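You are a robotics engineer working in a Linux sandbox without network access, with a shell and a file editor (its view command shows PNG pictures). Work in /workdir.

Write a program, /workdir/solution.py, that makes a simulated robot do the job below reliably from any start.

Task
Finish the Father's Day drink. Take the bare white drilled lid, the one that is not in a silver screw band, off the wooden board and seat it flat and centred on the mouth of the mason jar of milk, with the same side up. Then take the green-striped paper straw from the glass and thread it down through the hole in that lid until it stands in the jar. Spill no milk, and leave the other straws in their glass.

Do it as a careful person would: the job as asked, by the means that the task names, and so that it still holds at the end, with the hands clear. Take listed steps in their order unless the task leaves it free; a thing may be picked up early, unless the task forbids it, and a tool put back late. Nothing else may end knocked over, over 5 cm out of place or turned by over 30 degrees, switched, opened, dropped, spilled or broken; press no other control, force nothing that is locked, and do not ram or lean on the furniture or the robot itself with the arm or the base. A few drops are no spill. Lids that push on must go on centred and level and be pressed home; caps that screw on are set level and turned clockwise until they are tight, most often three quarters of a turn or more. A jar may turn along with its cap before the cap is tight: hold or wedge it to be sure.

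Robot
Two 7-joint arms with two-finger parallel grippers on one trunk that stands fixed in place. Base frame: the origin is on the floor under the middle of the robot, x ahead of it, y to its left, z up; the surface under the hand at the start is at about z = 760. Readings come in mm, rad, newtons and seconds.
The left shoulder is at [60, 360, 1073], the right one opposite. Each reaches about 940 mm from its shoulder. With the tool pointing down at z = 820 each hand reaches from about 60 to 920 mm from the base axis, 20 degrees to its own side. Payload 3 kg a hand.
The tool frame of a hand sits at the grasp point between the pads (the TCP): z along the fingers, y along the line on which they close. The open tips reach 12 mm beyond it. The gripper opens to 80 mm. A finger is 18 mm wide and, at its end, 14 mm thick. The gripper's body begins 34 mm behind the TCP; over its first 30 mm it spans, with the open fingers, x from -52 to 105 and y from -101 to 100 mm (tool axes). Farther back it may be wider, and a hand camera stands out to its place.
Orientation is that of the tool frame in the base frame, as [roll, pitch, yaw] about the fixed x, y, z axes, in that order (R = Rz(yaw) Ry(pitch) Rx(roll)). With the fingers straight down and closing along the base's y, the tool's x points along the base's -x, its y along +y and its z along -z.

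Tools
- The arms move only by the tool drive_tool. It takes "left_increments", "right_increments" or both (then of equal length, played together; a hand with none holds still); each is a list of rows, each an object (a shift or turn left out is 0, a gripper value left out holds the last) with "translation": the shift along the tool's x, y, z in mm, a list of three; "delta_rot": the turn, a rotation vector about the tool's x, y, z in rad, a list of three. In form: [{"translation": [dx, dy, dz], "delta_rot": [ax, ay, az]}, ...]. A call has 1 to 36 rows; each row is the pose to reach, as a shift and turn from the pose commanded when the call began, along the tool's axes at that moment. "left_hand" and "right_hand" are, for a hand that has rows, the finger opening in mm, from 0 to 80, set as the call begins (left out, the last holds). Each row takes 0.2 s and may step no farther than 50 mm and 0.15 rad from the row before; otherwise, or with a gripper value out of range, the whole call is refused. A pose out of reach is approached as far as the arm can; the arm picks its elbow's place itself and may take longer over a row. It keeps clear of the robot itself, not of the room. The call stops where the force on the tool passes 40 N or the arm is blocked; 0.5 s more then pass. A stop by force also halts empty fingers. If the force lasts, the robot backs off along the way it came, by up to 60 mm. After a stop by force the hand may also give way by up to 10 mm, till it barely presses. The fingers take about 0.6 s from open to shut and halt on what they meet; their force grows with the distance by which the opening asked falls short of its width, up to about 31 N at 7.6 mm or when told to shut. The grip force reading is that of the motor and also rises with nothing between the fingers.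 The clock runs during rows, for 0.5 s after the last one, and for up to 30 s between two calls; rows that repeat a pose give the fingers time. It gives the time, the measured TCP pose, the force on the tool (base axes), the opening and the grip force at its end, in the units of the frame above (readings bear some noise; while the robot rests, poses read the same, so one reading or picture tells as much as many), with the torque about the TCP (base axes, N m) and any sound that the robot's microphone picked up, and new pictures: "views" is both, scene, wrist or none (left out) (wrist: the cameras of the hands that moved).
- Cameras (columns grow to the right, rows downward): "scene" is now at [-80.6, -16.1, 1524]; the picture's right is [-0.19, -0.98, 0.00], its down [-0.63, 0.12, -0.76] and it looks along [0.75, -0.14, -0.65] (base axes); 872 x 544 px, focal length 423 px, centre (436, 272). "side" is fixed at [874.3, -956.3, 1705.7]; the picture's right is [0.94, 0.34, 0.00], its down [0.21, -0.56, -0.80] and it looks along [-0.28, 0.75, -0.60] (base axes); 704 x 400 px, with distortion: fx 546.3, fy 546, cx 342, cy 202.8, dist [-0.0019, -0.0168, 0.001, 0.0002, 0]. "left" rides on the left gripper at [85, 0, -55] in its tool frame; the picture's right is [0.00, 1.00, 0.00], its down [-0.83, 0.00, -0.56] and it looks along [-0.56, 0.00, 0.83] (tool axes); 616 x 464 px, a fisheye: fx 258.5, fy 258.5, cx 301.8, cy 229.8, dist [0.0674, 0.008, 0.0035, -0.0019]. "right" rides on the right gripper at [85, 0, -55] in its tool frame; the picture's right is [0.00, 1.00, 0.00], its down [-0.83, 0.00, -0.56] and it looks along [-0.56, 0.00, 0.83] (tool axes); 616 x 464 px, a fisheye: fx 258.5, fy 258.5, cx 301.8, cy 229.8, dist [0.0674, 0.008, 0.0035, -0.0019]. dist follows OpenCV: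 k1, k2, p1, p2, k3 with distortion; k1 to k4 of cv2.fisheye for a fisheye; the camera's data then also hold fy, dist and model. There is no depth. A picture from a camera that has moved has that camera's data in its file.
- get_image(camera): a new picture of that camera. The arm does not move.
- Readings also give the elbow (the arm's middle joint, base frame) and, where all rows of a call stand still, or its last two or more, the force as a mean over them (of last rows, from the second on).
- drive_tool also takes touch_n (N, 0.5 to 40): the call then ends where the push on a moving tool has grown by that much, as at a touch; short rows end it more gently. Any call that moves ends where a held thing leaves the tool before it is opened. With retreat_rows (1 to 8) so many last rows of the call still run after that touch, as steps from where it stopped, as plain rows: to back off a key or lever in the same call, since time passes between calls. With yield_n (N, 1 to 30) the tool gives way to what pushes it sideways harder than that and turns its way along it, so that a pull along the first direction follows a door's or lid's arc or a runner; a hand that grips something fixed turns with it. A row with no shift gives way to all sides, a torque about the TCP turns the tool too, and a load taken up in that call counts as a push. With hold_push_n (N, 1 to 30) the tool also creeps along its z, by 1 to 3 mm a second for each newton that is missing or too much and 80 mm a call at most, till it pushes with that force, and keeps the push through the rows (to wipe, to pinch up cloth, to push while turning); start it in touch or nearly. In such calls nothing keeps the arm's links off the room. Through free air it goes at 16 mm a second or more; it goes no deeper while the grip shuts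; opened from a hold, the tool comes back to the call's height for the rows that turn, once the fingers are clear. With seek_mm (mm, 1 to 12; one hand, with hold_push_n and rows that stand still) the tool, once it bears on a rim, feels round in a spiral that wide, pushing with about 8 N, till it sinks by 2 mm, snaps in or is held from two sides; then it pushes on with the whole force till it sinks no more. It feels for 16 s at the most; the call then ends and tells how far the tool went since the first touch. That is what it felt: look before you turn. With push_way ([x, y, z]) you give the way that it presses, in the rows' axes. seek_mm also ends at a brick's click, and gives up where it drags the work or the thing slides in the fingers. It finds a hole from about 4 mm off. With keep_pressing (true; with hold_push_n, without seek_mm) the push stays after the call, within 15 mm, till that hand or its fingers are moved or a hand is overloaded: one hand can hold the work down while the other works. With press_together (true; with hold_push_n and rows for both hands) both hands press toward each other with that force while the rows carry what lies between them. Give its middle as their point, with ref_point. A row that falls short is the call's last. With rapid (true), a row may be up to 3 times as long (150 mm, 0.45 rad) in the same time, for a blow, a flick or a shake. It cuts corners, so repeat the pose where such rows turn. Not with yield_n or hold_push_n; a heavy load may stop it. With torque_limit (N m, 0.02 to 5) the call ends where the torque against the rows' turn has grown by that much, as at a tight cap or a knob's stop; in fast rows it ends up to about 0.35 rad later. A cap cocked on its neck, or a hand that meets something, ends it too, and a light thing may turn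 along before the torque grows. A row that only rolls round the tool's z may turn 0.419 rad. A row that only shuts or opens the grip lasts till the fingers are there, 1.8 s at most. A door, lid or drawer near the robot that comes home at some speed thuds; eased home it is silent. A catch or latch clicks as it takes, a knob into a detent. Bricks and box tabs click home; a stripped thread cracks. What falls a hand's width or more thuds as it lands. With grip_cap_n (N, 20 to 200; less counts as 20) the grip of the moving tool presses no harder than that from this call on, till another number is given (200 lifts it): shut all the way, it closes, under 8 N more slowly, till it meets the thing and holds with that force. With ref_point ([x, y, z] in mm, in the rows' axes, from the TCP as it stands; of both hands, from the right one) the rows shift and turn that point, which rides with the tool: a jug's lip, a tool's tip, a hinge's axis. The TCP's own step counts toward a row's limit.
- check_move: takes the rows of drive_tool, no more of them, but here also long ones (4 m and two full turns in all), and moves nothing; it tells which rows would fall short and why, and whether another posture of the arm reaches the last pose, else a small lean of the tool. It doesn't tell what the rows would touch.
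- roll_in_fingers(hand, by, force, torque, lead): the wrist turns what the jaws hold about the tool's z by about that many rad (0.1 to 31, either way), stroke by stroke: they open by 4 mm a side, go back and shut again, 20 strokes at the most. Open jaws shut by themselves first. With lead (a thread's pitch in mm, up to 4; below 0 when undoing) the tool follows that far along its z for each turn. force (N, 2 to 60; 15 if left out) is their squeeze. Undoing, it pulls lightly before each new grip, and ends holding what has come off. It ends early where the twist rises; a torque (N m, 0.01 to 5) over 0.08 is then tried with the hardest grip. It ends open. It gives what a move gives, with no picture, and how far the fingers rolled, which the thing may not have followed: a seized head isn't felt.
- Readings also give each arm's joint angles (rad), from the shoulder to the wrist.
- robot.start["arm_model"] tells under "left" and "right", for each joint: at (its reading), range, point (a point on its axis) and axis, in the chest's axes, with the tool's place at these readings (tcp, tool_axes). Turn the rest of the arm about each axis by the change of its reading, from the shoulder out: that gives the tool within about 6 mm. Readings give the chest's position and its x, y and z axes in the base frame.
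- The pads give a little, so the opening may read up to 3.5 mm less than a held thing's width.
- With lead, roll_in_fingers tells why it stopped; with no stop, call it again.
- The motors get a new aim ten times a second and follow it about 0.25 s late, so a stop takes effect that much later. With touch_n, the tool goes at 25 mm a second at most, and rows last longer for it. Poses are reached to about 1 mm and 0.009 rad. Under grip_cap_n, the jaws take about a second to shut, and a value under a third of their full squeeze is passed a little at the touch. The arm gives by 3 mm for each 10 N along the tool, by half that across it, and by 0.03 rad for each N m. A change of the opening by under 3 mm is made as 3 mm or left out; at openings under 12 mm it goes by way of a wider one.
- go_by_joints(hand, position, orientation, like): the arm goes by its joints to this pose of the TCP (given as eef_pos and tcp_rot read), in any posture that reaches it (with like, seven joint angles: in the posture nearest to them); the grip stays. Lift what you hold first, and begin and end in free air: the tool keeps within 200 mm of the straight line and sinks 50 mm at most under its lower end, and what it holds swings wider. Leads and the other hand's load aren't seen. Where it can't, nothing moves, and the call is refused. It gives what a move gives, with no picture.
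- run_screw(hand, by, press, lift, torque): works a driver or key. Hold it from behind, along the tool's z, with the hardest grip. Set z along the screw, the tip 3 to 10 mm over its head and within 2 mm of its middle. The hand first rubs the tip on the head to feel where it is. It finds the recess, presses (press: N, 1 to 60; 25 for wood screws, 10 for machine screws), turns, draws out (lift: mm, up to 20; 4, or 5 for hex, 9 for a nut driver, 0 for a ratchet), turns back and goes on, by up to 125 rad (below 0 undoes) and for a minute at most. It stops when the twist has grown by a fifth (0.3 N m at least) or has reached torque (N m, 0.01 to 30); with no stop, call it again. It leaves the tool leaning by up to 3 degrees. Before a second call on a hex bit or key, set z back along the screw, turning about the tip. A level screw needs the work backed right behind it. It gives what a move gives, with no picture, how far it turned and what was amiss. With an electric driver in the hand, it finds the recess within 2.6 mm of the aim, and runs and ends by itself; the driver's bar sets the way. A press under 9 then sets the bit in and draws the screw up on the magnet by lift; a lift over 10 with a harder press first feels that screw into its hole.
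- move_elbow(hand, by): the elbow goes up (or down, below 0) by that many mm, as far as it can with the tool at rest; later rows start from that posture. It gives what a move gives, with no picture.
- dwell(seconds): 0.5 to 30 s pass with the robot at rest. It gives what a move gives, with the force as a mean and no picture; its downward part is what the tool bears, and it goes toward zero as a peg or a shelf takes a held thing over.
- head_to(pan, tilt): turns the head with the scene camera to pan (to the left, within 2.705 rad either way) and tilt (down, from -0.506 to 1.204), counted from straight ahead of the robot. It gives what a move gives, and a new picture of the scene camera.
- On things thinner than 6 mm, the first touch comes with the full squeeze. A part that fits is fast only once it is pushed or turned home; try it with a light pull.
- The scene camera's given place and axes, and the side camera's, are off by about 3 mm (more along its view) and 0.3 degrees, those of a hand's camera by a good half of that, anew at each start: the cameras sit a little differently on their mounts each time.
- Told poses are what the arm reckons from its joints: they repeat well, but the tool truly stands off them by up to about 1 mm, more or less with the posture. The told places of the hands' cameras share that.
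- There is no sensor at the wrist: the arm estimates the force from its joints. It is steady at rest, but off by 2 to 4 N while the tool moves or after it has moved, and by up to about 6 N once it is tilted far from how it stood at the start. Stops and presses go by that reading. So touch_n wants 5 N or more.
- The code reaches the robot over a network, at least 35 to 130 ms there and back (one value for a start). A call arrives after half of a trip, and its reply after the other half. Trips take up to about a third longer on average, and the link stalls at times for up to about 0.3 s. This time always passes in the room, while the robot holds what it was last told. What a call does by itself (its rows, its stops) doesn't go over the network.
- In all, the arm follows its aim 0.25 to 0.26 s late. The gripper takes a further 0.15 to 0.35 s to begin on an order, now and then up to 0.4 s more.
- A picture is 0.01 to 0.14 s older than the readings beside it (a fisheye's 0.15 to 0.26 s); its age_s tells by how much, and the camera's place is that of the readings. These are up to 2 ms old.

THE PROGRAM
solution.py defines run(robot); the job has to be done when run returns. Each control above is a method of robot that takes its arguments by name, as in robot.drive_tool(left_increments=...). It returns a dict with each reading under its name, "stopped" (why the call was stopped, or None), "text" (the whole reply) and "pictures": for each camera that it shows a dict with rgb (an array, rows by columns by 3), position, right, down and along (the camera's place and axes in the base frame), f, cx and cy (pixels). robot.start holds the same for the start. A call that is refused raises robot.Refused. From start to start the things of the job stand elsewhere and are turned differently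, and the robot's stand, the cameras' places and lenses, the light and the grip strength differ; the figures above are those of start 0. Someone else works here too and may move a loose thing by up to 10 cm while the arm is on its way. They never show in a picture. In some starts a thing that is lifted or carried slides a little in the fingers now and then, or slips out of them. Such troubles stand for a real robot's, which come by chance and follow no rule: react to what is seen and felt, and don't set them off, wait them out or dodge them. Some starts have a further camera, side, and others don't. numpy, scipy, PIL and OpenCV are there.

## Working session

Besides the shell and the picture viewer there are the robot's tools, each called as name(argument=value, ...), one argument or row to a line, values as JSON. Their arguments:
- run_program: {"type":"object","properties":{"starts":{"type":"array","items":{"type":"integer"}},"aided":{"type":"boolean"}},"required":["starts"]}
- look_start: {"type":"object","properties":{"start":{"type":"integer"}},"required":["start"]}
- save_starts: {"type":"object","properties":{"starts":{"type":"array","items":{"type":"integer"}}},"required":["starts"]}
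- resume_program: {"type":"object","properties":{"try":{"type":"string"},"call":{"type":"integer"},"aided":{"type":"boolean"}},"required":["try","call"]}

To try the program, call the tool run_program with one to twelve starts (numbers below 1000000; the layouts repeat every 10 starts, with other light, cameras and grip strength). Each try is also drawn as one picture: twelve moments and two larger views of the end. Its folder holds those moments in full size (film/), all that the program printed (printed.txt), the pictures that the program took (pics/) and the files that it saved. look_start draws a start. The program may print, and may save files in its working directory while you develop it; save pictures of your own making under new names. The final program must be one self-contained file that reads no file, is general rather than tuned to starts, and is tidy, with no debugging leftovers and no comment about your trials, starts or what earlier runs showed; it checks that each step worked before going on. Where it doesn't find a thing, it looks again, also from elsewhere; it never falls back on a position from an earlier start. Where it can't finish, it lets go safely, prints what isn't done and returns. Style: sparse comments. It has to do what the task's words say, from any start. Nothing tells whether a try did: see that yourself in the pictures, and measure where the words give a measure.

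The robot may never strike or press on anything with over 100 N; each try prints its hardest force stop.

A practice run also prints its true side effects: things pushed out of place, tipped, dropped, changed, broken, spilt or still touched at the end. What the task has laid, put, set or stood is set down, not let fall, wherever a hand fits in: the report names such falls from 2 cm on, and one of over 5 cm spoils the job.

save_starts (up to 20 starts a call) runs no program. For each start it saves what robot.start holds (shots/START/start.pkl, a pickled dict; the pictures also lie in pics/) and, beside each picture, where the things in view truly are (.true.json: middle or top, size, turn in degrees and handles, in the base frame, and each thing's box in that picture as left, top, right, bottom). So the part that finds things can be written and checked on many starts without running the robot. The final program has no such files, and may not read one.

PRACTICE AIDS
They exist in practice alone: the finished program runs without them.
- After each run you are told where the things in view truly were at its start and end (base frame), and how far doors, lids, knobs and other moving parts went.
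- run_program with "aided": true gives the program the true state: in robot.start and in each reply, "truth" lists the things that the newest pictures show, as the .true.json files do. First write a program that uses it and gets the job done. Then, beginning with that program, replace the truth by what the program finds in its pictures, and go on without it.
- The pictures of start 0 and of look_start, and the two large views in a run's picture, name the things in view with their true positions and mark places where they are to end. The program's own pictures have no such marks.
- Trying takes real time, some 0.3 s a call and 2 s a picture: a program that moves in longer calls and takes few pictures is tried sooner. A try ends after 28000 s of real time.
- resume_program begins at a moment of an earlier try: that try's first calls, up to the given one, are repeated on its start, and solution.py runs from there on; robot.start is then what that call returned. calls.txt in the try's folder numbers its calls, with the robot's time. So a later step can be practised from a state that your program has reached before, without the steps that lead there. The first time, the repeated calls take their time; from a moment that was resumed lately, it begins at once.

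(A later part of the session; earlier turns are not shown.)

```bash
cd /workdir && ls && ls dev && wc -l dev/*.py && cat dev/build.sh && cat dev/a_base.py
```

```text
dev
dev_old1
pics
runs
shots
solution.py
start0
a_base.py
b_rings.py
build.sh
c_straw.py
common.py
d_job.py
e1.py
e10.py
e11.py
e12.py
e13.py
e14.py
e15.py
e16.py
e17.py
e18.py
e2.py
e3.py
e4.py
e5.py
e6.py
e7.py
e8.py
e9.py
keys.py
lib0.py
lib1.py
main.py
p1.py
p2.py
p3.py
tr.sh
v1.py
v2.py
v3.py
v4.py
v5.py
v6.py
v7.py
view.py
x1.py
x2.py
x3.py
x4.py
x5.py
z_dbg.py
   221 dev/a_base.py
    92 dev/b_rings.py
    76 dev/c_straw.py
    45 dev/common.py
   435 dev/d_job.py
    22 dev/e1.py
    24 dev/e10.py
    90 dev/e11.py
    38 dev/e12.py
    33 dev/e13.py
    22 dev/e14.py
    33 dev/e15.py
    19 dev/e16.py
    18 dev/e17.py
    22 dev/e18.py
    46 dev/e2.py
    37 dev/e3.py
    22 dev/e4.py
    53 dev/e5.py
    47 dev/e6.py
    15 dev/e7.py
    37 dev/e8.py
    30 dev/e9.py
     3 dev/keys.py
    41 dev/lib0.py
    68 dev/lib1.py
   824 dev/main.py
    34 dev/p1.py
    21 dev/p2.py
    27 dev/p3.py
     7 dev/v1.py
    10 dev/v2.py
    16 dev/v3.py
     9 dev/v4.py
     7 dev/v5.py
    19 dev/v6.py
    12 dev/v7.py
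    31 dev/view.py
    10 dev/x1.py
    24 dev/x2.py
    31 dev/x3.py
    13 dev/x4.py
     8 dev/x5.py
    73 dev/z_dbg.py
  2765 total
cd /workdir; cat dev/a_*.py dev/b_*.py $(ls dev/c_*.py 2>/dev/null) dev/d_*.py > dev/main.py
if [ "$1" = final ]; then cp dev/main.py solution.py; else cat dev/main.py $1 dev/z_dbg.py > solution.py; fi
python3 -c "import ast;ast.parse(open('/workdir/solution.py').read())"; wc -l dev/main.py
"""Seats the drilled lid on the mason jar and threads the green-striped straw through its hole."""
from contextlib import suppress
from functools import cached_property
from itertools import chain

import cv2
import numpy as np
from scipy import ndimage, optimize
from scipy.spatial.transform import Rotation

# Lengths are in mm, angles in rad.
TABLE = 760.0
BOARD = TABLE + 33
MILK, NECK, MOUTH = TABLE + 70, TABLE + 108, TABLE + 120
JAR_FLOOR = TABLE + 5
JAR_RADIUS, GLASS_RADIUS = 40.0, 70.0
LID_RADIUS, LID_MIDDLE, HOLE_RADIUS = 34.0, 2.0, 4.0
STRAW_LENGTH, STRAW_RADIUS, STRIPE_PITCH = 197.0, 3.0, 20.0
WORKTOP = (300, -520), (900, 480)

UP = np.array([0.0, 0.0, 1.0])
CAMERA = np.array([85.0, 0.0, -55.0])
FINGERTIP, PALM = 12.0, 34.0
REACH = 780.0
CLEAR = TABLE + 270


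class Failed(Exception):
    pass


def unit(v):
    return np.asarray(v, float) / np.linalg.norm(v)


def at(point, z):
    return np.array([point[0], point[1], z], float)


def apart(a, b):
    return np.hypot(a[0] - b[0], a[1] - b[1])


def heading(v):
    return np.arctan2(v[1], v[0])


def level(angle):
    return np.array([np.cos(angle), np.sin(angle), 0.0])


def turn(vector):
    return Rotation.from_rotvec(vector).as_matrix()


def swing(a, b):
    """The shortest rotation vector that takes the direction a to b."""
    axis = np.cross(a, b)
    sine = np.linalg.norm(axis)
    return axis * np.arctan2(sine, np.dot(a, b)) / max(sine, 1e-9)


def wrapped(angle):
    return (angle + np.pi) % (2 * np.pi) - np.pi


def down(yaw=0.0, lean=0.0):
    """Fingers down with the camera opposite to the heading yaw, leaning towards that heading."""
    return turn(yaw * UP) @ turn([0, -lean, 0]) @ np.diag([-1.0, 1.0, -1.0])


def along(axis, yaw):
    return turn(swing(-UP, axis)) @ down(yaw)


def room(pos, yaw, centre, radius):
    """The gap, seen from above, between the body of a hand that points down and a round thing."""
    x, y, _ = down(yaw).T @ (centre - pos)
    return np.hypot(max(-52 - x, x - 120, 0), max(abs(y) - 101, 0)) - radius


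class View:
    """One picture with the geometry of its camera."""

    def __init__(self, picture):
        self.eye = np.array(picture['position'], float)
        self.axes = np.array([picture[k] for k in ('right', 'down', 'along')], float)
        self.focal = np.array([picture['f'], picture.get('fy', picture['f'])])
        self.middle = np.array([picture['cx'], picture['cy']])
        self.lens = [*picture['dist'][::-1], 1.0] if picture.get('model') == 'fisheye' else None
        self.log = np.log(picture['rgb'].astype(np.float32) + 12)
        self.grey = cv2.GaussianBlur(self.log.mean(-1), (0, 0), 0.6)

    @cached_property
    def green(self):
        """How green each pixel is against the picture's own white, from 0 to 1."""
        colour = cv2.GaussianBlur(self.log, (0, 0), 0.6)
        some = colour[::4, ::4].reshape(-1, 3)
        colour = colour - np.median(some[some.mean(-1) >= np.median(some.mean(-1))], 0)
        return np.clip((colour[..., 1] - np.maximum(colour[..., 0], colour[..., 2]) - 0.04) / 0.2, 0, 1)

    def project(self, points):
        p = (points - self.eye) @ self.axes.T
        if self.lens is None:
            return self.middle + self.focal * p[..., :2] / np.maximum(p[..., 2:], 1e-3)
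        r = np.maximum(np.hypot(p[..., 0], p[..., 1]), 1e-9)
        angle = np.arctan2(r, p[..., 2])
        bent = angle * np.polyval(self.lens, np.minimum(angle, 1.5) ** 2)
        return self.middle + self.focal * p[..., :2] * (bent / r)[..., None]

    def sample(self, points, image=None):
        pixels = np.moveaxis(self.project(points), -1, 0)[::-1]
        return ndimage.map_coordinates(self.grey if image is None else image, pixels, order=1, mode='nearest')


class Hand:
    def __init__(self, robot, side):
        self.robot, self.side = robot, side
        self.outward = 1 if side == 'left' else -1
        self.shoulder = np.array([60.0, 360.0 * self.outward, 1073.0])
        self.home = np.array([430.0, 420.0 * self.outward, TABLE + 380])
        self.posture = list(robot.start[side + '_joint angles'])
        self.read(robot.start)
        self.aim = self.pos, self.rot
        self.way_back = None

    def read(self, reply):
        self.pos = np.array(reply[self.side + '_eef_pos'], float)
        self.rot = Rotation.from_euler('xyz', reply[self.side + '_tcp_rot']).as_matrix()
        self.opening = reply[self.side + '_opening']
        self.squeeze = reply[self.side + '_grip_force']

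    def bearing(self, point):
        return heading(point - self.shoulder)

    def reaches(self, point):
        return apart(point, self.shoulder) < REACH

    def twist(self, pos, yaw):
        """How far a yaw takes the last joint from the middle of its range."""
        return wrapped(yaw - self.bearing(pos) + 0.78 * self.outward)

    def wrist(self, pos, rot):
        """Lean and yaw of an orientation, the yaw on the branch that the last joint can follow."""
        lean = swing(-UP, rot[:, 2])
        yaw = heading(-(turn(-lean) @ rot)[:, 0])
        return lean, self.twist(pos, yaw) - self.twist(pos, self.bearing(pos)) + self.bearing(pos)

    def drive(self, rows, opening=None, **options):
        options[self.side + '_increments'] = rows
        if opening is not None:
            options[self.side + '_hand'] = float(opening)
        reply = self.robot.drive_tool(**options)
        self.read(reply)
        return not reply['stopped']

    def travel(self, legs, opening=None, **options):
        """Goes through (position, orientation, step) legs; tells whether the last pose was reached."""
        poses = [self.aim]
        for pos, rot, step in legs:
            start, start_rot = poses[-1]
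            (lean0, yaw0), (lean1, yaw1) = self.wrist(start, start_rot), self.wrist(pos, rot)
            angle = np.linalg.norm(lean1 - lean0) + abs(yaw1 - yaw0)
            count = int(max(np.linalg.norm(pos - start) / step, angle / 0.14)) + 1
            for k in np.arange(1, count + 1) / count:
                poses.append((start + k * (pos - start),
                              turn(lean0 + k * (lean1 - lean0)) @ down(yaw0 + k * (yaw1 - yaw0))))
        for first in range(1, len(poses), 35):
            part = poses[first:first + 35]
            origin, axes = self.aim
            rows = [{'translation': (axes.T @ (pos - origin)).tolist(),
                     'delta_rot': Rotation.from_matrix(axes.T @ rot).as_rotvec().tolist()} for pos, rot in part]
            free = self.drive(rows + rows[-1:], opening, **options)
            pos, rot = part[-1]
            shift, skew = self.pos - pos, Rotation.from_matrix(rot.T @ self.rot).as_rotvec()
            miss = max(np.linalg.norm(shift), 100 * np.linalg.norm(skew))
            # Rows count from the commanded pose; the readings scatter round it, so they only nudge its estimate.
            trust = 0.25 if free and miss < 1.5 else 1.0
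            self.aim = pos + trust * shift, rot @ turn(trust * skew)
            if not free or miss > 6:
                return False
        return True

    def move(self, pos, rot=None, step=40.0, opening=None, **options):
        return self.travel([(pos, self.aim[1] if rot is None else rot, step)], opening, **options)

    def fly(self, pos, rot, opening=None):
        """Goes to a pose over the top of everything on the table."""
        here, now = self.aim
        legs = [(at(here, CLEAR), now, 40.0)] if here[2] < CLEAR - 1 and apart(here, pos) > 20 else []
        if pos[2] < CLEAR - 1 and apart(here, pos) > 20:
            legs.append((at(pos, CLEAR), rot, 45.0))
        return self.travel(legs + [(pos, rot, 45.0)], opening)

    def park(self):
        if np.linalg.norm(self.pos - self.home) < 10 or self.fly(self.home, down()) or self.pos[2] < CLEAR + 30:
            return
        self.read(self.robot.go_by_joints(hand=self.side, position=self.home.tolist(),
                                          orientation=[np.pi, 0, np.pi], like=self.posture))
        self.aim = self.pos, self.rot

    def grip(self, opening, rows=2):
        self.drive([{}] * rows, opening)

    def release(self, opening, retreat):
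        self.way_back = None
        self.grip(opening)
        self.move(self.aim[0] - retreat * self.rot[:, 2], step=12)

    def put_back(self):
        """Takes whatever is still held back to where it came from."""
        if self.way_back:
            (pos, rot, _), *rest = self.way_back
            here, now = self.aim
            height = max(here[2], pos[2])
            self.travel([(at(here, height), now, 20), (at(pos, height), rot, 40), (pos, rot, 20)])
            self.travel(rest, touch_n=8)
            self.release(min(self.opening + 20, 80), 60)

    def look(self):
        return View(self.robot.get_image(camera=self.side)['pictures'][self.side])
```

```bash
cd /workdir && cat dev/d_job.py
```

```text
class LidStep:
    LOOKOUTS = [((540, 200), (540, -200)), ((680, 260), (680, -130)), ((420, 140), (420, -280))]
    ACROSS = -np.pi / 2

    def __init__(self, robot, hands):
        self.robot, self.hands = robot, hands
        self.overview = [View(robot.start['pictures'][name]) for name in ('scene', 'left', 'right')]
        self.jar = self.jar_picture = self.carrier = None

    def hand_for(self, point):
        """The hand that does the carrying if it reaches the point, with the other one out of its way."""
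        first = self.carrier or self.hands[0]
        hand = first if first.reaches(point) else min(self.hands, key=lambda h: apart(point, h.shoulder))
        for other in self.hands:
            if other is not hand:
                other.park()
        return hand

    def overviews(self):
        """The latest wide pictures while they hold, then new ones from one lookout after another."""
        if self.overview:
            yield self.overview
        for spots in self.LOOKOUTS:
            for hand, spot in zip(self.hands, spots):
                hand.fly(at(spot, TABLE + 370), down(), 80)
            scene = View(self.robot.get_image(camera='scene')['pictures']['scene'])
            self.overview = [scene] + [hand.look() for hand in self.hands]
            yield self.overview

    def pinpoint(self, hand, guess, measure):
        """Looks straight down on a thing twice, half a turn apart, so that the camera's offset cancels."""
        found = []
        for side in (1, -1):
            for _ in range(3):
                rot = down(hand.bearing(guess) + side * np.pi / 2)
                hand.fly(guess + 205 * UP - rot @ CAMERA, rot, 80)
                centre = measure(hand.look(), guess)
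                if centre is None:
                    return None
                guess, beside = centre, apart(centre, guess) > 8
                if not beside:
                    break
            found.append(centre)
        return np.mean(found, 0) if apart(*found) < 12 else None

    def find_jar(self):
        for views in self.overviews():
            self.carrier = None
            guess = ring_peaks(views, WORKTOP, JAR_AFAR)[0][1]
            hand = self.hand_for(guess)
            jar = self.pinpoint(hand, at(guess, NECK), jar_from_above)
            if jar is not None:
                self.jar, self.carrier = at(jar, MOUTH + LID_MIDDLE), hand
                hand.fly(self.jar + 18 * UP, down(self.ACROSS))
                self.jar_picture = hand.look()
                if apart(ring_peaks([self.jar_picture], around(jar, 80), JAR_AFAR)[0][1], jar) < 10:
                    return
        raise Failed('the mason jar was not found')

    def find_lid(self):
        for views in self.overviews():
            peaks = [peak for z in (BOARD, TABLE, MOUTH)
                     for peak in ring_peaks(views, WORKTOP, lid_rings(z + LID_MIDDLE), count=2)]
            for score, guess in sorted(peaks, key=lambda peak: -peak[0])[:3]:
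                if score > 0.4:
                    lid = self.pinpoint(self.hand_for(guess), guess, lid_from_above)
                    if lid is not None:
                        return lid
        raise Failed('the drilled lid was not found')

    def grasp_yaw(self, hand, lid, setbacks):
        """A yaw at which the hand clears the jar, another one after each setback."""
        if lid[2] > MOUTH:
            return self.ACROSS
        yaws = self.ACROSS + np.array([0, 2, -2, 4, 1, -1, 3, -3]) * np.pi / 4
        yaws = [*yaws, heading(self.jar - lid)]
        yaws = [yaw for yaw in yaws if abs(hand.twist(lid, yaw)) < 2.7 and room(lid, yaw, self.jar, JAR_RADIUS) > 0]
        if not yaws:
            raise Failed('the lid lies too near the jar to be gripped')
        return yaws[setbacks % len(yaws)]

    def pick_lid(self, hand, lid, yaw):
        """Grips the lid by its rim; gives its place and that of its hole as seen, both in tool axes, or None."""
        rot = down(yaw)
        hand.fly(at(lid, CLEAR), rot, 80)
        if not hand.move(lid + 45 * UP, rot, step=5, touch_n=10):
            return None
        centre, sharpness = hole_near(hand.look(), lid, span=5)
        if sharpness < 0.3 or apart(centre, lid) > 6:
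            return None
        grasp = lid + (FINGERTIP - LID_MIDDLE) * UP
        if not hand.move(grasp + 6 * UP, step=5, touch_n=10):
            return None
        if lid[2] < MOUTH:
            hand.move(grasp - 5 * UP, step=1, touch_n=5)
            if abs(hand.pos[2] - grasp[2]) > 4:
                return None
            grasp[2] = hand.pos[2] + 0.6
        hand.move(grasp, step=8)
        offset = at(hand.rot.T @ (lid - hand.pos), FINGERTIP - LID_MIDDLE + 0.6)
        seen = self.hole_in_hand(hand, hand.look(), offset)
        self.overview = None
        hand.grip(2 * LID_RADIUS - 6, 4)
        hand.way_back = [(at(grasp, self.jar[2] + 30), rot, 0), (grasp + 10 * UP, rot, 5), (grasp, rot, 1.5)]
        return (offset, seen) if self.holds_lid(hand) else None

    @staticmethod
    def hole_in_hand(hand, view, offset):
        centre, sharpness = hole_near(view, hand.pos + hand.rot @ offset, span=8)
        return hand.rot.T @ (centre - hand.pos) if sharpness > 0.3 else None

    @staticmethod
    def holds_lid(hand):
        return hand.squeeze > 8 and hand.opening > 2 * LID_RADIUS - 8

    def move_lid(self, hand, place, offset, seen):
        """Carries the held lid to a place and sets it down there; tells whether it did."""
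        (here, now), rot = hand.aim, down(self.ACROSS)
        hover = place - rot @ offset + 7 * UP
        height = max(here[2], hover[2]) + 10
        there = hand.travel([(at(here, height), now, 40), (at(hover, height), rot, 45), (hover, rot, 10)])
        if not there or not self.holds_lid(hand):
            return False
        view = hand.look()
        if place is self.jar and jar_shift(self.jar_picture, view, place) > 3:
            hand.put_back()
            self.find_jar()
            return False
        held = self.hole_in_hand(hand, view, offset)
        slide = 0 if seen is None or held is None else (held - seen)[0]
        goal = place - hand.rot @ [offset[0] + slide, 0, offset[2]] - at(hand.pos - hand.aim[0], 0)
        hand.travel([(goal + 5 * UP, rot, 4), (goal - 4 * UP, rot, 1.5)], touch_n=5)
        hand.release(80, 18)
        return True

    def run(self):
        """Gives the middle of the seated lid."""
        self.find_jar()
        lid, setbacks = None, 0
        for attempt in range(10):
            lid = self.find_lid() if lid is None else lid
            hand, place = self.hand_for(lid), self.jar
            if hand is not self.carrier:
                way = at(self.carrier.shoulder - lid, 0)
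                place = lid + unit(way) * (np.linalg.norm(way) - REACH + 15)
            grasp, lid = self.pick_lid(hand, lid, self.grasp_yaw(hand, lid, setbacks)), None
            if grasp is None or not self.move_lid(hand, place, *grasp):
                if self.holds_lid(hand):
                    hand.put_back()
                hand.release(80, 30)
                self.overview = None
                setbacks += grasp is None
            elif place is self.jar:
                lid = self.pinpoint(hand, self.jar, lid_from_above)
                if lid is not None and apart(lid, self.jar) < 1.4 + 0.2 * attempt:
                    return lid
        raise Failed('the lid would not sit centred on the jar')


class StrawStep:
    SEARCH = [(850, -200), (600, -200), (850, 200), (600, 200)]
    DEPTH, HOVER = 25.0, STRAW_LENGTH + 20
    AIMS = [[(0, 0), (0, 0), (0, 0.9), (0, -0.9)],
            [(0, 0), (0.8, 0), (-0.8, 0), (0, 1.6)],
            [(0, -1.6), (0.9, 1.3), (-0.9, -1.3), (-0.9, 1.3), (0.9, -1.3)]]

    def __init__(self, hands, lid):
        self.watcher, self.holder = self.hands = hands
        self.hole = lid
        self.glass = self.into_glass = self.lid_watched = self.lid_below = None

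    def share_work(self, point):
        """The right hand takes the straw wherever it can, while the other one watches."""
        left, right = self.hands
        far = apart(point, right.shoulder) > max(apart(point, left.shoulder), REACH)
        self.holder, self.watcher = (left, right) if far else (right, left)
        self.watcher.park()

    def upright(self, roll=0.0):
        return down(-self.holder.outward * (np.pi / 2 + roll))

    def grasp_yaw(self, pos, axis):
        """A yaw at which the jaws close level on a leaning straw, so that they do not press it against the glass."""
        return min(heading(axis) + np.array([0, np.pi]), key=lambda yaw: abs(self.holder.twist(pos, yaw)))

    def search(self):
        """Likely straws, seen from three sides round one place after another."""
        for place in self.SEARCH * 2:
            place, views = at(place, TABLE), []
            self.share_work(place)
            for back, aside in ((150, -140), (280, 0), (150, 140)):
                eye = place + [-back, aside, 370]
                rot = down(heading(place - eye) / 2, 0.2)
                self.holder.fly(eye - rot @ CAMERA, rot, 40)
                views.append(self.holder.look())
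            yield from green_lines(views, around(place, 280))

    def study(self, top, axis):
        """Looks at a likely straw from close by, over half a turn; gives its upper end and direction, or None."""
        self.share_work(top)
        hand, views = self.holder, []
        spot, way = (top - 70 * axis, axis) if standing(axis) else (at(top + 90 * axis, CLEAR), -UP)
        yaw = self.grasp_yaw(spot, axis)
        twist = hand.twist(spot, yaw)
        roll = -np.copysign(min(np.pi, 2.7 + abs(twist)), twist)
        for part in (1, 0.5, 0):
            hand.fly(spot, along(way, yaw + part * roll), 26)
            views.append(hand.look())
        line = fit_straw(views, top, axis, 0, 130 if standing(axis) else 180)
        if line:
            top, axis = line
            return top - max(green_end(view, top, -axis, -40) for view in views) * axis, axis
        return None

    def find_straw(self, expected):
        for line in chain(expected, self.search()):
            line = self.study(*line)
            if line:
                return line
        raise Failed('the green-striped straw was not found')

    def in_jar(self, top, axis):
        if not standing(axis):
            return False
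        crossing = top + axis * (self.hole[2] - top[2]) / axis[2]
        return apart(crossing, self.hole) < 10 and (top + STRAW_LENGTH * axis)[2] < JAR_FLOOR + 12

    def pinch(self):
        """Closes ever so lightly: the jaws miss small openings by a millimetre, and a hard grip crushes paper."""
        hand = self.holder
        for _ in range(45):
            hand.grip(12.5, 1)
            hand.grip(2 * STRAW_RADIUS - 0.33)
            if hand.squeeze > 0.9 and hand.opening - hand.squeeze / 4 < 5.3:
                return True
        return False

    def draw_straw(self, top, axis):
        """Takes a standing straw by its top, eases it off the rim and draws it out along its own line."""
        self.sight_hole()
        hand, rot = self.holder, along(axis, self.grasp_yaw(top, axis))
        hand.fly(top - 70 * axis, rot, 26)
        if not hand.move(top - 20 * axis, rot, step=25):
            return False
        view = hand.look()
        line = fit_straw([view], top, axis, 0, 100)
        if not line or np.linalg.norm(line[0] - top) > 5 or not -14 < green_end(view, line[0], -line[1], -40) < 6:
            return False
        grasp = top + self.DEPTH * axis
        if not (hand.move(grasp, rot, step=8) and self.pinch()):
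            hand.release(26, 90)
            return False
        eased = grasp - 15 * axis + 7 * (UP - axis[2] * axis)
        out, over = eased - 120 * axis, self.hole + self.HOVER * UP
        if self.glass is None:
            self.glass = top + 125 * axis
            self.into_glass = [(out, rot, 0), (eased, rot, 5), (grasp, rot, 5)]
        hand.way_back = self.into_glass
        height = max(out[2], over[2])
        hand.travel([(eased, rot, 5), (out, rot, 15), (at(out, height), rot, 30), (over, self.upright(), 40)])
        return True

    def gather_straw(self, top, axis):
        """Pinches a lying straw across, near the end that has more room, and hangs it from the fingers."""
        hand, grasps = self.holder, []
        for end, way in ((top, axis), (top + (STRAW_LENGTH - 4) * axis, -axis)):
            grasp, yaw = end + 28 * way + (FINGERTIP - STRAW_RADIUS) * UP, heading(way)
            gaps = [room(grasp, yaw, self.hole, JAR_RADIUS), REACH + 60 - apart(grasp, hand.shoulder)]
            gaps += [] if self.glass is None else [room(grasp, yaw, self.glass, GLASS_RADIUS)]
            if min(gaps) > 0 and abs(hand.twist(grasp, yaw)) < 2.8:
                grasps.append((min(*gaps, 60) - grasp[2], grasp, yaw))
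        for _, grasp, yaw in sorted(grasps, key=lambda option: -option[0]):
            hand.fly(at(grasp, CLEAR), down(yaw), 22)
            if hand.move(grasp + 15 * UP, step=5, touch_n=10):
                hand.move(at(grasp, max(grasp[2] - 14, TABLE + FINGERTIP - 3)), step=1, touch_n=5)
                hand.move(at(grasp, hand.pos[2] + 0.6))
                if self.pinch():
                    self.hang_straw()
                    return True
            hand.release(22, 30)
        return False

    def hang_straw(self):
        """Sweeps the crosswise straw round the other hand's shut fingertips till it hangs down."""
        holder, watcher = self.holder, self.watcher
        across = np.array([0.0, watcher.outward, 0.0])
        peg = at((480, 0), CLEAR + 40) + 70 * across
        arc = [peg - 18 * across + 140 * (np.sin(a) * UP - np.cos(a) * across) for a in np.linspace(-0.25, np.pi / 2, 9)]
        holder.fly(arc[0], self.upright())
        watcher.move(peg + 60 * across + 30 * UP, down(heading(-across), 0.9), opening=0)
        watcher.move(peg, step=20)
        holder.travel([(pos, self.upright(), 15) for pos in arc[1:]])
        watcher.move(peg + 200 * across)
        watcher.grip(80)
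        holder.way_back = self.into_glass
        self.sight_hole()

    def clear_view(self, hand, poses):
        """Stays in the first pose that shows the hole well; the lid is a mirror and hides it from some sides."""
        for least in (0.7, 0.45):
            for pos, rot in poses:
                if hand.move(pos, rot):
                    view = hand.look()
                    hole, sharpness = hole_near(view, lid_from_side(view, self.hole), span=4)
                    if sharpness > least:
                        return view, hole
        raise Failed('the hole in the lid could not be seen')

    def sight_hole(self):
        """Sets both hand cameras on the hole, crosswise, and places it where their lines of sight meet."""
        holder, watcher = self.holder, self.watcher
        for _ in range(3):
            over = self.hole + self.HOVER * UP
            holder.fly(over, self.upright())
            view, self.hole = self.clear_view(holder, [(over, self.upright(roll)) for roll in (0, 0.3, -0.3)])
            if apart(self.hole, over) < 15:
                break
        sights = [(view, self.hole)]
        self.lid_below = holder.aim, self.hole
        poses = []
        for facing in watcher.outward * np.array([-0.8, -1.0, -0.55]):
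            rot = down(facing, 0.9)
            poses.append((self.hole - 200 * level(facing) + 95 * UP - rot @ CAMERA, rot))
        watcher.move(poses[0][0] + [0, 120 * watcher.outward, 20], poses[0][1])
        sights.append(self.clear_view(watcher, poses))
        self.lid_watched = sights[1][1]
        # An oblique view places the hole exactly only across its line of sight.
        sides = [unit(np.cross(UP, hole - view.eye)) for view, hole in sights]
        self.hole = np.linalg.solve([*sides, UP], [sides[0] @ sights[0][1], sides[1] @ sights[1][1], self.hole[2]])

    def sight_straw(self):
        """The held straw's tip and direction with both hands' pictures, or None if it is not in the fingers."""
        hand = self.holder
        views = [hand.look(), self.watcher.look()]
        fan = [hand.rot @ [np.sin(a), 0, np.cos(a)] for a in np.arange(-0.6, 0.61, 0.04)]
        axis = max(fan, key=lambda way: stripes(views[1], hand.pos, way, np.arange(30, 150), np.arange(-5, 6))[0].sum())
        line = fit_straw(views, hand.pos, axis, 15, 90)
        line = line and fit_straw(views, *line, 15, 215)
        if not line:
            return None
        point, axis = line
        return point + (green_end(views[1], point, axis, 80) + 3) * axis, axis, views

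    def aim_straw(self, beside):
        """Stands the held straw upright over the hole; gives the pose to start down from and a picture, or None."""
        hand = self.holder
        for _ in range(10):
            sight = self.sight_straw() or self.sight_straw()
            if sight is None:
                return None
            tip, axis, views = sight
            gap, tilt = tip[2] - self.hole[2], swing(axis, -UP)
            start = self.hole + [*beside, 11] - turn(tilt) @ (tip - hand.pos)
            rot = turn(tilt) @ hand.rot
            if gap < 5:
                hand.move(hand.aim[0] + (15 - gap) * UP)
            elif apart(lid_from_side(views[1], self.hole), self.lid_watched) > 6:
                self.sight_hole()
            elif apart(tip, self.hole) > 2.5 or np.linalg.norm(tilt) > 0.012:
                hand.move(start + 3 * UP, rot, step=15)
            else:
                return start, rot, views[0]
        raise Failed('the straw could not be aimed at the hole')

    def probe_hole(self, start, rot, view):
        """Lowers the tip through the lid; a straw that misses the hole slides up in the fingers or meets the palm."""
        hand = self.holder
        before = stripe_pattern(view, hand.pos, hand.rot[:, 2])
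        lowest = at(start, self.hole[2] + STRAW_LENGTH - PALM)
        hand.travel([(start, rot, 4), (lowest + 5 * UP, rot, 4)])
        slide = pattern_shift(before, stripe_pattern(hand.look(), hand.pos, hand.rot[:, 2]))
        if abs(slide) < 2 and hand.move(lowest - 7 * UP, rot, step=1, touch_n=7):
            sight = self.sight_straw()
            if sight and apart(sight[0], self.hole) < 4:
                return True
        hand.move(start + 12 * UP, rot, step=10)
        return False

    def feed_straw(self):
        """Brings the tip into the hole; gives the pose from which it went in, or None if the straw is lost."""
        for count, aims in enumerate(self.AIMS):
            if count:
                self.sight_hole()
            for beside in aims:
                aim = self.aim_straw(beside)
                if aim is None:
                    self.holder.way_back = None
                    return None
                if self.probe_hole(*aim):
                    return aim[:2]
        raise Failed('the straw would not go through the hole')

    def stand_straw(self, start, rot):
        """Lowers the straw to the jar's floor, where it may slide in the fingers, and lets go."""
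        hand, watcher = self.holder, self.watcher
        watcher.move(watcher.aim[0] + [0, 160 * watcher.outward, 20])
        bottom = at(start, JAR_FLOOR + STRAW_LENGTH - PALM + 4)
        if not any(hand.move(bottom, rot, step=5, touch_n=8) for _ in range(3)) and hand.pos[2] > bottom[2] + 25:
            raise Failed('the straw would not go down into the jar')
        hand.release(30, 60)
        pose, lid = self.lid_below
        hand.move(*pose)
        if apart(lid_from_side(hand.look(), lid), lid) > 4:
            print('Not done: the lid has shifted from the middle of the jar')

    def run(self):
        expected = []
        for attempt in range(7, -1, -1):
            top, axis = self.find_straw(expected)
            if self.in_jar(top, axis):
                return
            take = self.draw_straw if standing(axis) else self.gather_straw
            pose = attempt and take(top, axis) and self.feed_straw()
            expected = []
            if pose:
                self.stand_straw(*pose)
                expected = [(at(self.hole, JAR_FLOOR + STRAW_LENGTH), -UP)]
        raise Failed('the straw could not be brought to the jar')


def run(robot):
    hands = Hand(robot, 'left'), Hand(robot, 'right')
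    undone = 'the lid is not seated and the straw is not in the jar'
    try:
        lid = LidStep(robot, hands).run()
        undone = 'the straw is not in the jar'
        StrawStep(hands, lid).run()
    except (Failed, robot.Refused) as reason:
        print(f'Not done: {undone} ({reason})')
    for hand in sorted(hands, key=lambda hand: hand.way_back is not None):
        with suppress(robot.Refused):
            hand.put_back()
            hand.park()
```

```bash
cd /workdir && cat dev/b_rings.py dev/c_straw.py && cat dev/z_dbg.py && cat dev/common.py && cat dev/tr.sh
```

```text
def grid(low, high, cell, z):
    x, y = np.meshgrid(np.arange(low[0], high[0], cell), np.arange(low[1], high[1], cell), indexing='ij')
    return np.stack([x, y, np.full_like(x, z)], -1)


def around(point, half):
    return point[:2] - half, point[:2] + half


def ring_map(plan, radius, cell, faint):
    """For each cell of a plan view, how well the edges at this radius run round it."""
    gx, gy = np.gradient(cv2.GaussianBlur(plan, (0, 0), 0.7), cell)
    strength = gx * gx + gy * gy + faint * faint
    half = int(radius / cell + 4)
    x, y = np.mgrid[-half:half + 1, -half:half + 1] * cell
    weight = np.exp(-0.5 * ((np.hypot(x, y) - radius) / (0.7 * cell)) ** 2)
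    weight = weight / weight.sum() * np.exp(2j * np.arctan2(y, x))
    return (cv2.filter2D((gx * gx - gy * gy) / strength, -1, weight.real.astype(np.float32))
            + cv2.filter2D(2 * gx * gy / strength, -1, weight.imag.astype(np.float32)))


def ring_peaks(views, area, rings, count=1, cell=1.5):
    """The best centres in an area for a set of (height, radius, faint edge, weight) rings, with scores."""
    score = 0
    for z, radius, faint, weight in rings:
        points = grid(*area, cell, z)
        for view in views:
            score = score + weight / len(views) * ring_map(view.sample(points), radius, cell, faint)
    peaks = []
    for _ in range(count):
        best = np.unravel_index(score.argmax(), score.shape)
        peaks.append((score[best], points[best]))
        score[np.linalg.norm(points - points[best], axis=-1) < 40] = -1
    return peaks


def lid_rings(z):
    return [(z + 1, LID_RADIUS - 0.5, 0.012, 1.0), (z, HOLE_RADIUS, 0.03, 0.5)]


JAR_AFAR = [(MILK, 35.0, 0.004, 1.0), (MOUTH - 1, 30.5, 0.004, 1.0)]
JAR_ABOVE = [(NECK, 27.5, 0.012, 1.0)]


def concentric(view, guess, inner, outer, span=3.0):
    """The centre near a guess round which the edges between two radii are sharpest, and that sharpness."""
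    angles = np.linspace(0, 2 * np.pi, 72, endpoint=False)
    radii = np.arange(inner, outer, 0.3)
    spokes = np.stack([np.cos(angles), np.sin(angles), 0 * angles], -1)[:, None] * radii[:, None]

    def blur(shift):
        slope = np.gradient(view.sample(guess + [*shift, 0] + spokes), 0.3, axis=1)
        return -np.mean(np.mean(slope / np.hypot(slope, 0.02), 0) ** 2)

    steps = np.arange(-span, span + 0.1)
    start = np.array(min(((x, y) for x in steps for y in steps), key=blur))
    fit = optimize.minimize(blur, start, method='Nelder-Mead', options={
        'xatol': 0.02, 'fatol': 1e-4, 'initial_simplex': start + [[0, 0], [0.5, 0], [0, 0.5]]})
    return guess + [*fit.x, 0], -fit.fun


def hole_near(view, guess, span=3.0):
    return concentric(view, guess, HOLE_RADIUS - 1, HOLE_RADIUS + 1.5, span)


def jar_from_above(view, guess):
    score, centre = ring_peaks([view], around(guess, 70), JAR_ABOVE, cell=1.0)[0]
    centre, sharpness = concentric(view, centre, 24, 34)
    return centre if score > 0.5 and sharpness > 0.15 else None


def lid_from_above(view, guess):
    score, centre = ring_peaks([view], around(guess, 70), lid_rings(guess[2]), cell=1.0)[0]
    centre, sharpness = hole_near(view, centre)
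    return centre if score > 0.6 and sharpness > 0.3 else None


def lid_from_side(view, guess):
    return ring_peaks([view], around(guess, 150), lid_rings(guess[2]))[0][1]


def jar_shift(before, after, jar):
    """How far the jar's body seems to have moved between two pictures from about the same place."""
    def detail(view, half):
        plan = view.sample(grid(*around(jar, half), 0.5, TABLE))
        return cv2.GaussianBlur(plan, (0, 0), 1.5) - cv2.GaussianBlur(plan, (0, 0), 6)

    match = cv2.matchTemplate(detail(after, 58), detail(before, 48), cv2.TM_CCOEFF_NORMED)
    best = np.array(np.unravel_index(match.argmax(), match.shape))
    return 0.5 * np.linalg.norm(best - (np.array(match.shape) - 1) / 2) if match.max() > 0.5 else np.inf


def standing(axis):
    return axis[2] < -0.8


def green_lines(views, area):
    """The upper end and direction of the long things that are green in all views, the longest first."""
    cell, ground = 4.0, grid(*area, 4.0, TABLE)
    points = ground[:, :, None] + np.arange(0, 230, cell)[:, None] * UP
    green = np.ones(points.shape[:3], bool)
    for view in views:
        mask = cv2.dilate(cv2.GaussianBlur(view.green, (0, 0), 0.7), np.ones((7, 7), np.uint8))
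        mask[[0, -1]] = mask[:, [0, -1]] = 0
        green[green] = view.sample(points[green], mask) > 0.05
    labels, count = ndimage.label(ndimage.binary_dilation(green, iterations=2))
    lines = []
    for label in range(1, count + 1):
        cloud = points[green & (labels == label)]
        if len(cloud) > 30:
            middle = cloud.mean(0)
            axis = np.linalg.svd(cloud - middle, full_matrices=False)[2][0]
            axis *= -np.sign(axis[2]) or 1
            steps = (cloud - middle) @ axis
            seen = np.ptp(steps) * max(np.linalg.norm(np.cross(axis, unit(middle - view.eye))) for view in views)
            lines.append((seen, middle + steps.min() * axis, axis))
    return [(end, axis) for seen, end, axis in sorted(lines, key=lambda line: -line[0]) if seen > 55]


def stripes(view, point, axis, steps, across):
    """The green in a strip that faces the camera, with rows along a line; and the strip's sideways direction."""
    side = unit(np.cross(axis, point - view.eye))
    return view.sample(point + steps[:, None, None] * axis + across[:, None] * side, view.green), side


def fit_straw(views, point, axis, first, last):
    """Moves a line onto the middle of the straw, using its stretch from first to last; None if it is not there."""
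    steps = np.arange(first, last, 1.0)
    for half in (14, 8, 6, 5):
        across = np.arange(-half, half + 0.1, 0.25)
        plane = np.linalg.svd(axis[None])[2][1:]
        rows, values = [0.02 * np.diag([1, 1, 50, 50])], [np.zeros(4)]
        for view in views:
            strip, side = stripes(view, point, axis, steps, across)
            outline = np.minimum(ndimage.maximum_filter1d(strip, int(STRIPE_PITCH) + 1, axis=0) / 0.7, 1)
            width = 0.25 * outline.sum(1)
            seen = ndimage.binary_erosion((width > 2.5) & (width < 11), iterations=8)
            if seen.sum() < 20:
                continue
            normal = plane @ side
            rows.append(np.hstack([np.tile(normal, (seen.sum(), 1)), steps[seen, None] * normal]))
            values.append(outline[seen] @ across / outline[seen].sum(1))
        if len(rows) - 1 < min(len(views), 2):
            return None
        step = np.linalg.lstsq(np.vstack(rows), np.concatenate(values), rcond=None)[0]
        point, axis = point + step[:2] @ plane, unit(axis + step[2:] @ plane)
    return point, axis


def green_end(view, point, axis, inside):
    """Where the stripes stop along the axis; up to 8 mm short of the end if the last stripe faces away."""
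    steps = inside + np.arange(0, 260, 0.5)
    strip, _ = stripes(view, point, axis, steps, np.arange(-3, 3.1, 0.5))
    marked = np.concatenate([[inside], steps[strip.max(1) > 0.3], [np.inf]])
    return marked[np.argmax(np.diff(marked) > STRIPE_PITCH)]


def stripe_pattern(view, point, axis):
    strip, _ = stripes(view, point, axis, np.arange(10, 90, 0.25), np.arange(-2, 2.1, 0.5))
    return strip.mean(1)


def pattern_shift(before, after):
    """How far the stripes have slid along the axis, within half a pitch."""
    match = cv2.matchTemplate(after[None], before[None, 40:-40], cv2.TM_CCOEFF_NORMED)[0]
    return 0.25 * (match.argmax() - 40) if match.max() > 0.6 else np.inf


# ---------------- debug layer ----------------
import pickle, sys, time, traceback
np.set_printoptions(precision=1, suppress=True, linewidth=200)
LOG, ST, LINES, SEEN = [], {}, [""], {}
def say(*a, loud=False):
    s = '%6.1f ' % ST.get('t', 0) + ' '.join(str(x) for x in a); LINES.append(s)
    if loud: print(s)
def fmt(x):
    if isinstance(x, Hand): return x.side
    if isinstance(x, View): return 'v%d' % x.n
    if isinstance(x, np.ndarray): return np.array2string(x, precision=3 if np.abs(x).max() <= 1.01 else 1) if x.size <= 4 else 'A'
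    if isinstance(x, (float, np.floating)): return '%.2f' % x
    if isinstance(x, (list, tuple)): return '(' + ','.join(fmt(y) for y in x) + ')'
    if callable(x): return getattr(x, '__name__', '?')
    if type(x).__name__.endswith('Step'): return ''
    if hasattr(x, '__dict__'): return '<' + ','.join(fmt(v) for v in x.__dict__.values()) + '>'
    return str(x)
def traced(f, name, args=True):
    def g(*a, **k):
        r = f(*a, **k); say(name, fmt(list(a)) if args else '', '->', fmt(r), TRUTH(name)); return r
    g.__name__ = name
    return g
def TRUTH(name):
    out = ''
    for key, n in (('lid', 'drilled jar lid'), ('jar', 'mason jar'), ('straw', 'paper straw')):
        if key in name and n in SEEN: out += ' T%s=%s/%s' % (key, SEEN[n]['centre'], SEEN[n]['tilt'])
    return out
class Spy:
    def __init__(self, robot):
        self.r = robot; self.Refused = robot.Refused; self.start = robot.start; self.note(robot.start)
    def note(self, reply):
        ST.update(reply)
        for t in reversed(reply.get('truth') or []): SEEN[t['name']] = t
        if reply.get('stopped'): say('STOP', reply['stopped'][:70])
    def __getattr__(self, k):
        def f(**kw):
            reply = getattr(self.r, k)(**kw); self.note(reply); ST['calls'] = ST.get('calls', 0) + 1; return reply
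        return f
_vi = View.__init__
def _view(self, picture):
    _vi(self, picture); self.n = len(LOG); f = sys._getframe(1); names = []
    while f and len(names) < 4: names.append(f.f_code.co_name); f = f.f_back
    tag = [n for n in names if n not in ('look', 'g', '<listcomp>', '_view')][0]
    LOG.append(dict(tag=tag, pic=picture, truth=ST.get('truth'), st={k: v for k, v in ST.items() if k not in ('pictures', 'truth', 'text', 'arm_model')}))
View.__init__ = _view
_tr = Hand.travel
def _travel(self, legs, opening=None, **o):
    ok = _tr(self, legs, opening, **o)
    if not ok: say('  short', self.side, fmt(legs[-1][0]), 'at', fmt(self.pos), 'F', ST[self.side + '_ft_force'], 'call', ST.get('calls'))
    return ok
Hand.travel = _travel
for _n in 'ring_peaks concentric jar_shift green_lines fit_straw pattern_shift green_end fit_lid lid_side_up'.split():
    if _n in globals(): globals()[_n] = traced(globals()[_n], _n, _n not in ('ring_peaks',))
for _c in (LidStep, StrawStep):
    for _n in [n for n, f in vars(_c).items() if type(f).__name__ == 'function' and n not in ('__init__', 'hand_for', 'overviews', 'search', 'upright', 'share_work', 'grasp_yaw')]:
        setattr(_c, _n, traced(getattr(_c, _n), _n + ':'))
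LidStep.hole_in_hand = staticmethod(traced(LidStep.hole_in_hand, 'hole_in_hand'))
Hand.put_back = traced(Hand.put_back, 'put_back')
_gr = Hand.grip
def _grip(self, opening, rows=2):
    _gr(self, opening, rows)
    if opening < 10: LINES[-1] += ' (%.1f %.1f)' % (self.opening, self.squeeze)
Hand.grip = _grip
_run = run
def run(robot):
    t0 = time.time()
    try: _run(Spy(robot))
    except Exception: print(traceback.format_exc()[-900:])
    finally:
        pickle.dump(LOG, open('log.pkl', 'wb')); open('trace.txt', 'w').write('\n'.join(LINES) + '\n')
        print('t=%.0f pics=%d real=%.0f' % (ST['t'], len(LOG), time.time() - t0))
import pickle, json, glob, numpy as np, cv2
from PIL import Image
def load(s):
    d=pickle.load(open(f'/workdir/shots/{s}/start.pkl','rb'))
    T={}
    for f in glob.glob(f'/workdir/shots/{s}/pics/*.true.json'):
        for t in json.load(open(f))['things']: T[t['name']]=t
    return d,T
def project(p,P):
    P=np.asarray(P,float); d=P-p['position']
    x,y,z=d@p['right'],d@p['down'],d@p['along']
    if p.get('model')=='fisheye':
        r=np.hypot(x,y); th=np.arctan2(r,z); k=p['dist']; t2=th*th
        td=th*(1+t2*(k[0]+t2*(k[1]+t2*(k[2]+t2*k[3])))); s=td/np.maximum(r,1e-9)
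        return np.stack([p['cx']+p['f']*x*s,p['cy']+p['fy']*y*s],-1)
    x=x/z;y=y/z
    if 'dist' in p:
        k1,k2,p1,p2,k3=p['dist']; r2=x*x+y*y; g=1+r2*(k1+r2*(k2+r2*k3))
        x,y=x*g+2*p1*x*y+p2*(r2+2*x*x), y*g+p1*(r2+2*y*y)+2*p2*x*y
    return np.stack([p['cx']+p['f']*x,p['cy']+p.get('fy',p['f'])*y],-1)
def crop(im,c,h,scale):
    c=np.round(c).astype(int)
    I=Image.fromarray(im).crop((c[0]-h,c[1]-h,c[0]+h,c[1]+h))
    return I.resize((int(2*h*scale),)*2,Image.BICUBIC)
def sheet(ims,n,path):
    ims=[Image.fromarray(i) if isinstance(i,np.ndarray) else i for i in ims]
    w=max(i.size[0] for i in ims);h=max(i.size[1] for i in ims)
    W=Image.new('RGB',(w*n,h*((len(ims)+n-1)//n)))
    for i,im in enumerate(ims): W.paste(im,(w*(i%n),h*(i//n)))
    W.save(path)
def pic(f):
    p=json.load(open(f.replace('.png','.json')))
    for k in ('position','right','down','along','dist'):
        if k in p: p[k]=np.array(p[k],float)
    p['rgb']=np.array(Image.open(f).convert('RGB'))
    return p
def log(run):
    return pickle.load(open(f'/workdir/runs/{run}/log.pkl','rb'))
def tagged(L,tag):
    return [e for e in L if e['tag']==tag]
def tru(e,name):
    T=[t for t in (e['truth'] or []) if t['name']==name]
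    return np.array(T[0]['centre'],float) if T else None
def label(im,t):
    im=np.ascontiguousarray(np.array(im)); cv2.putText(im,str(t),(4,16),0,0.55,(255,255,0),1,cv2.LINE_AA); return im
# short trace
for r in "$@"; do echo "== $r"; cat /workdir/runs/$r/trace.txt | grep -v "ring_peaks\|green_lines\|green_end\|fit_straw\|clear_view\|find_straw\|sight_hole\|concentric\|STOP\|put_back" | sed 's/(,\?(\?v[0-9,v]*)\?,\[[^>]*->/->/; s/  */ /g' | cut -c1-150; done
```

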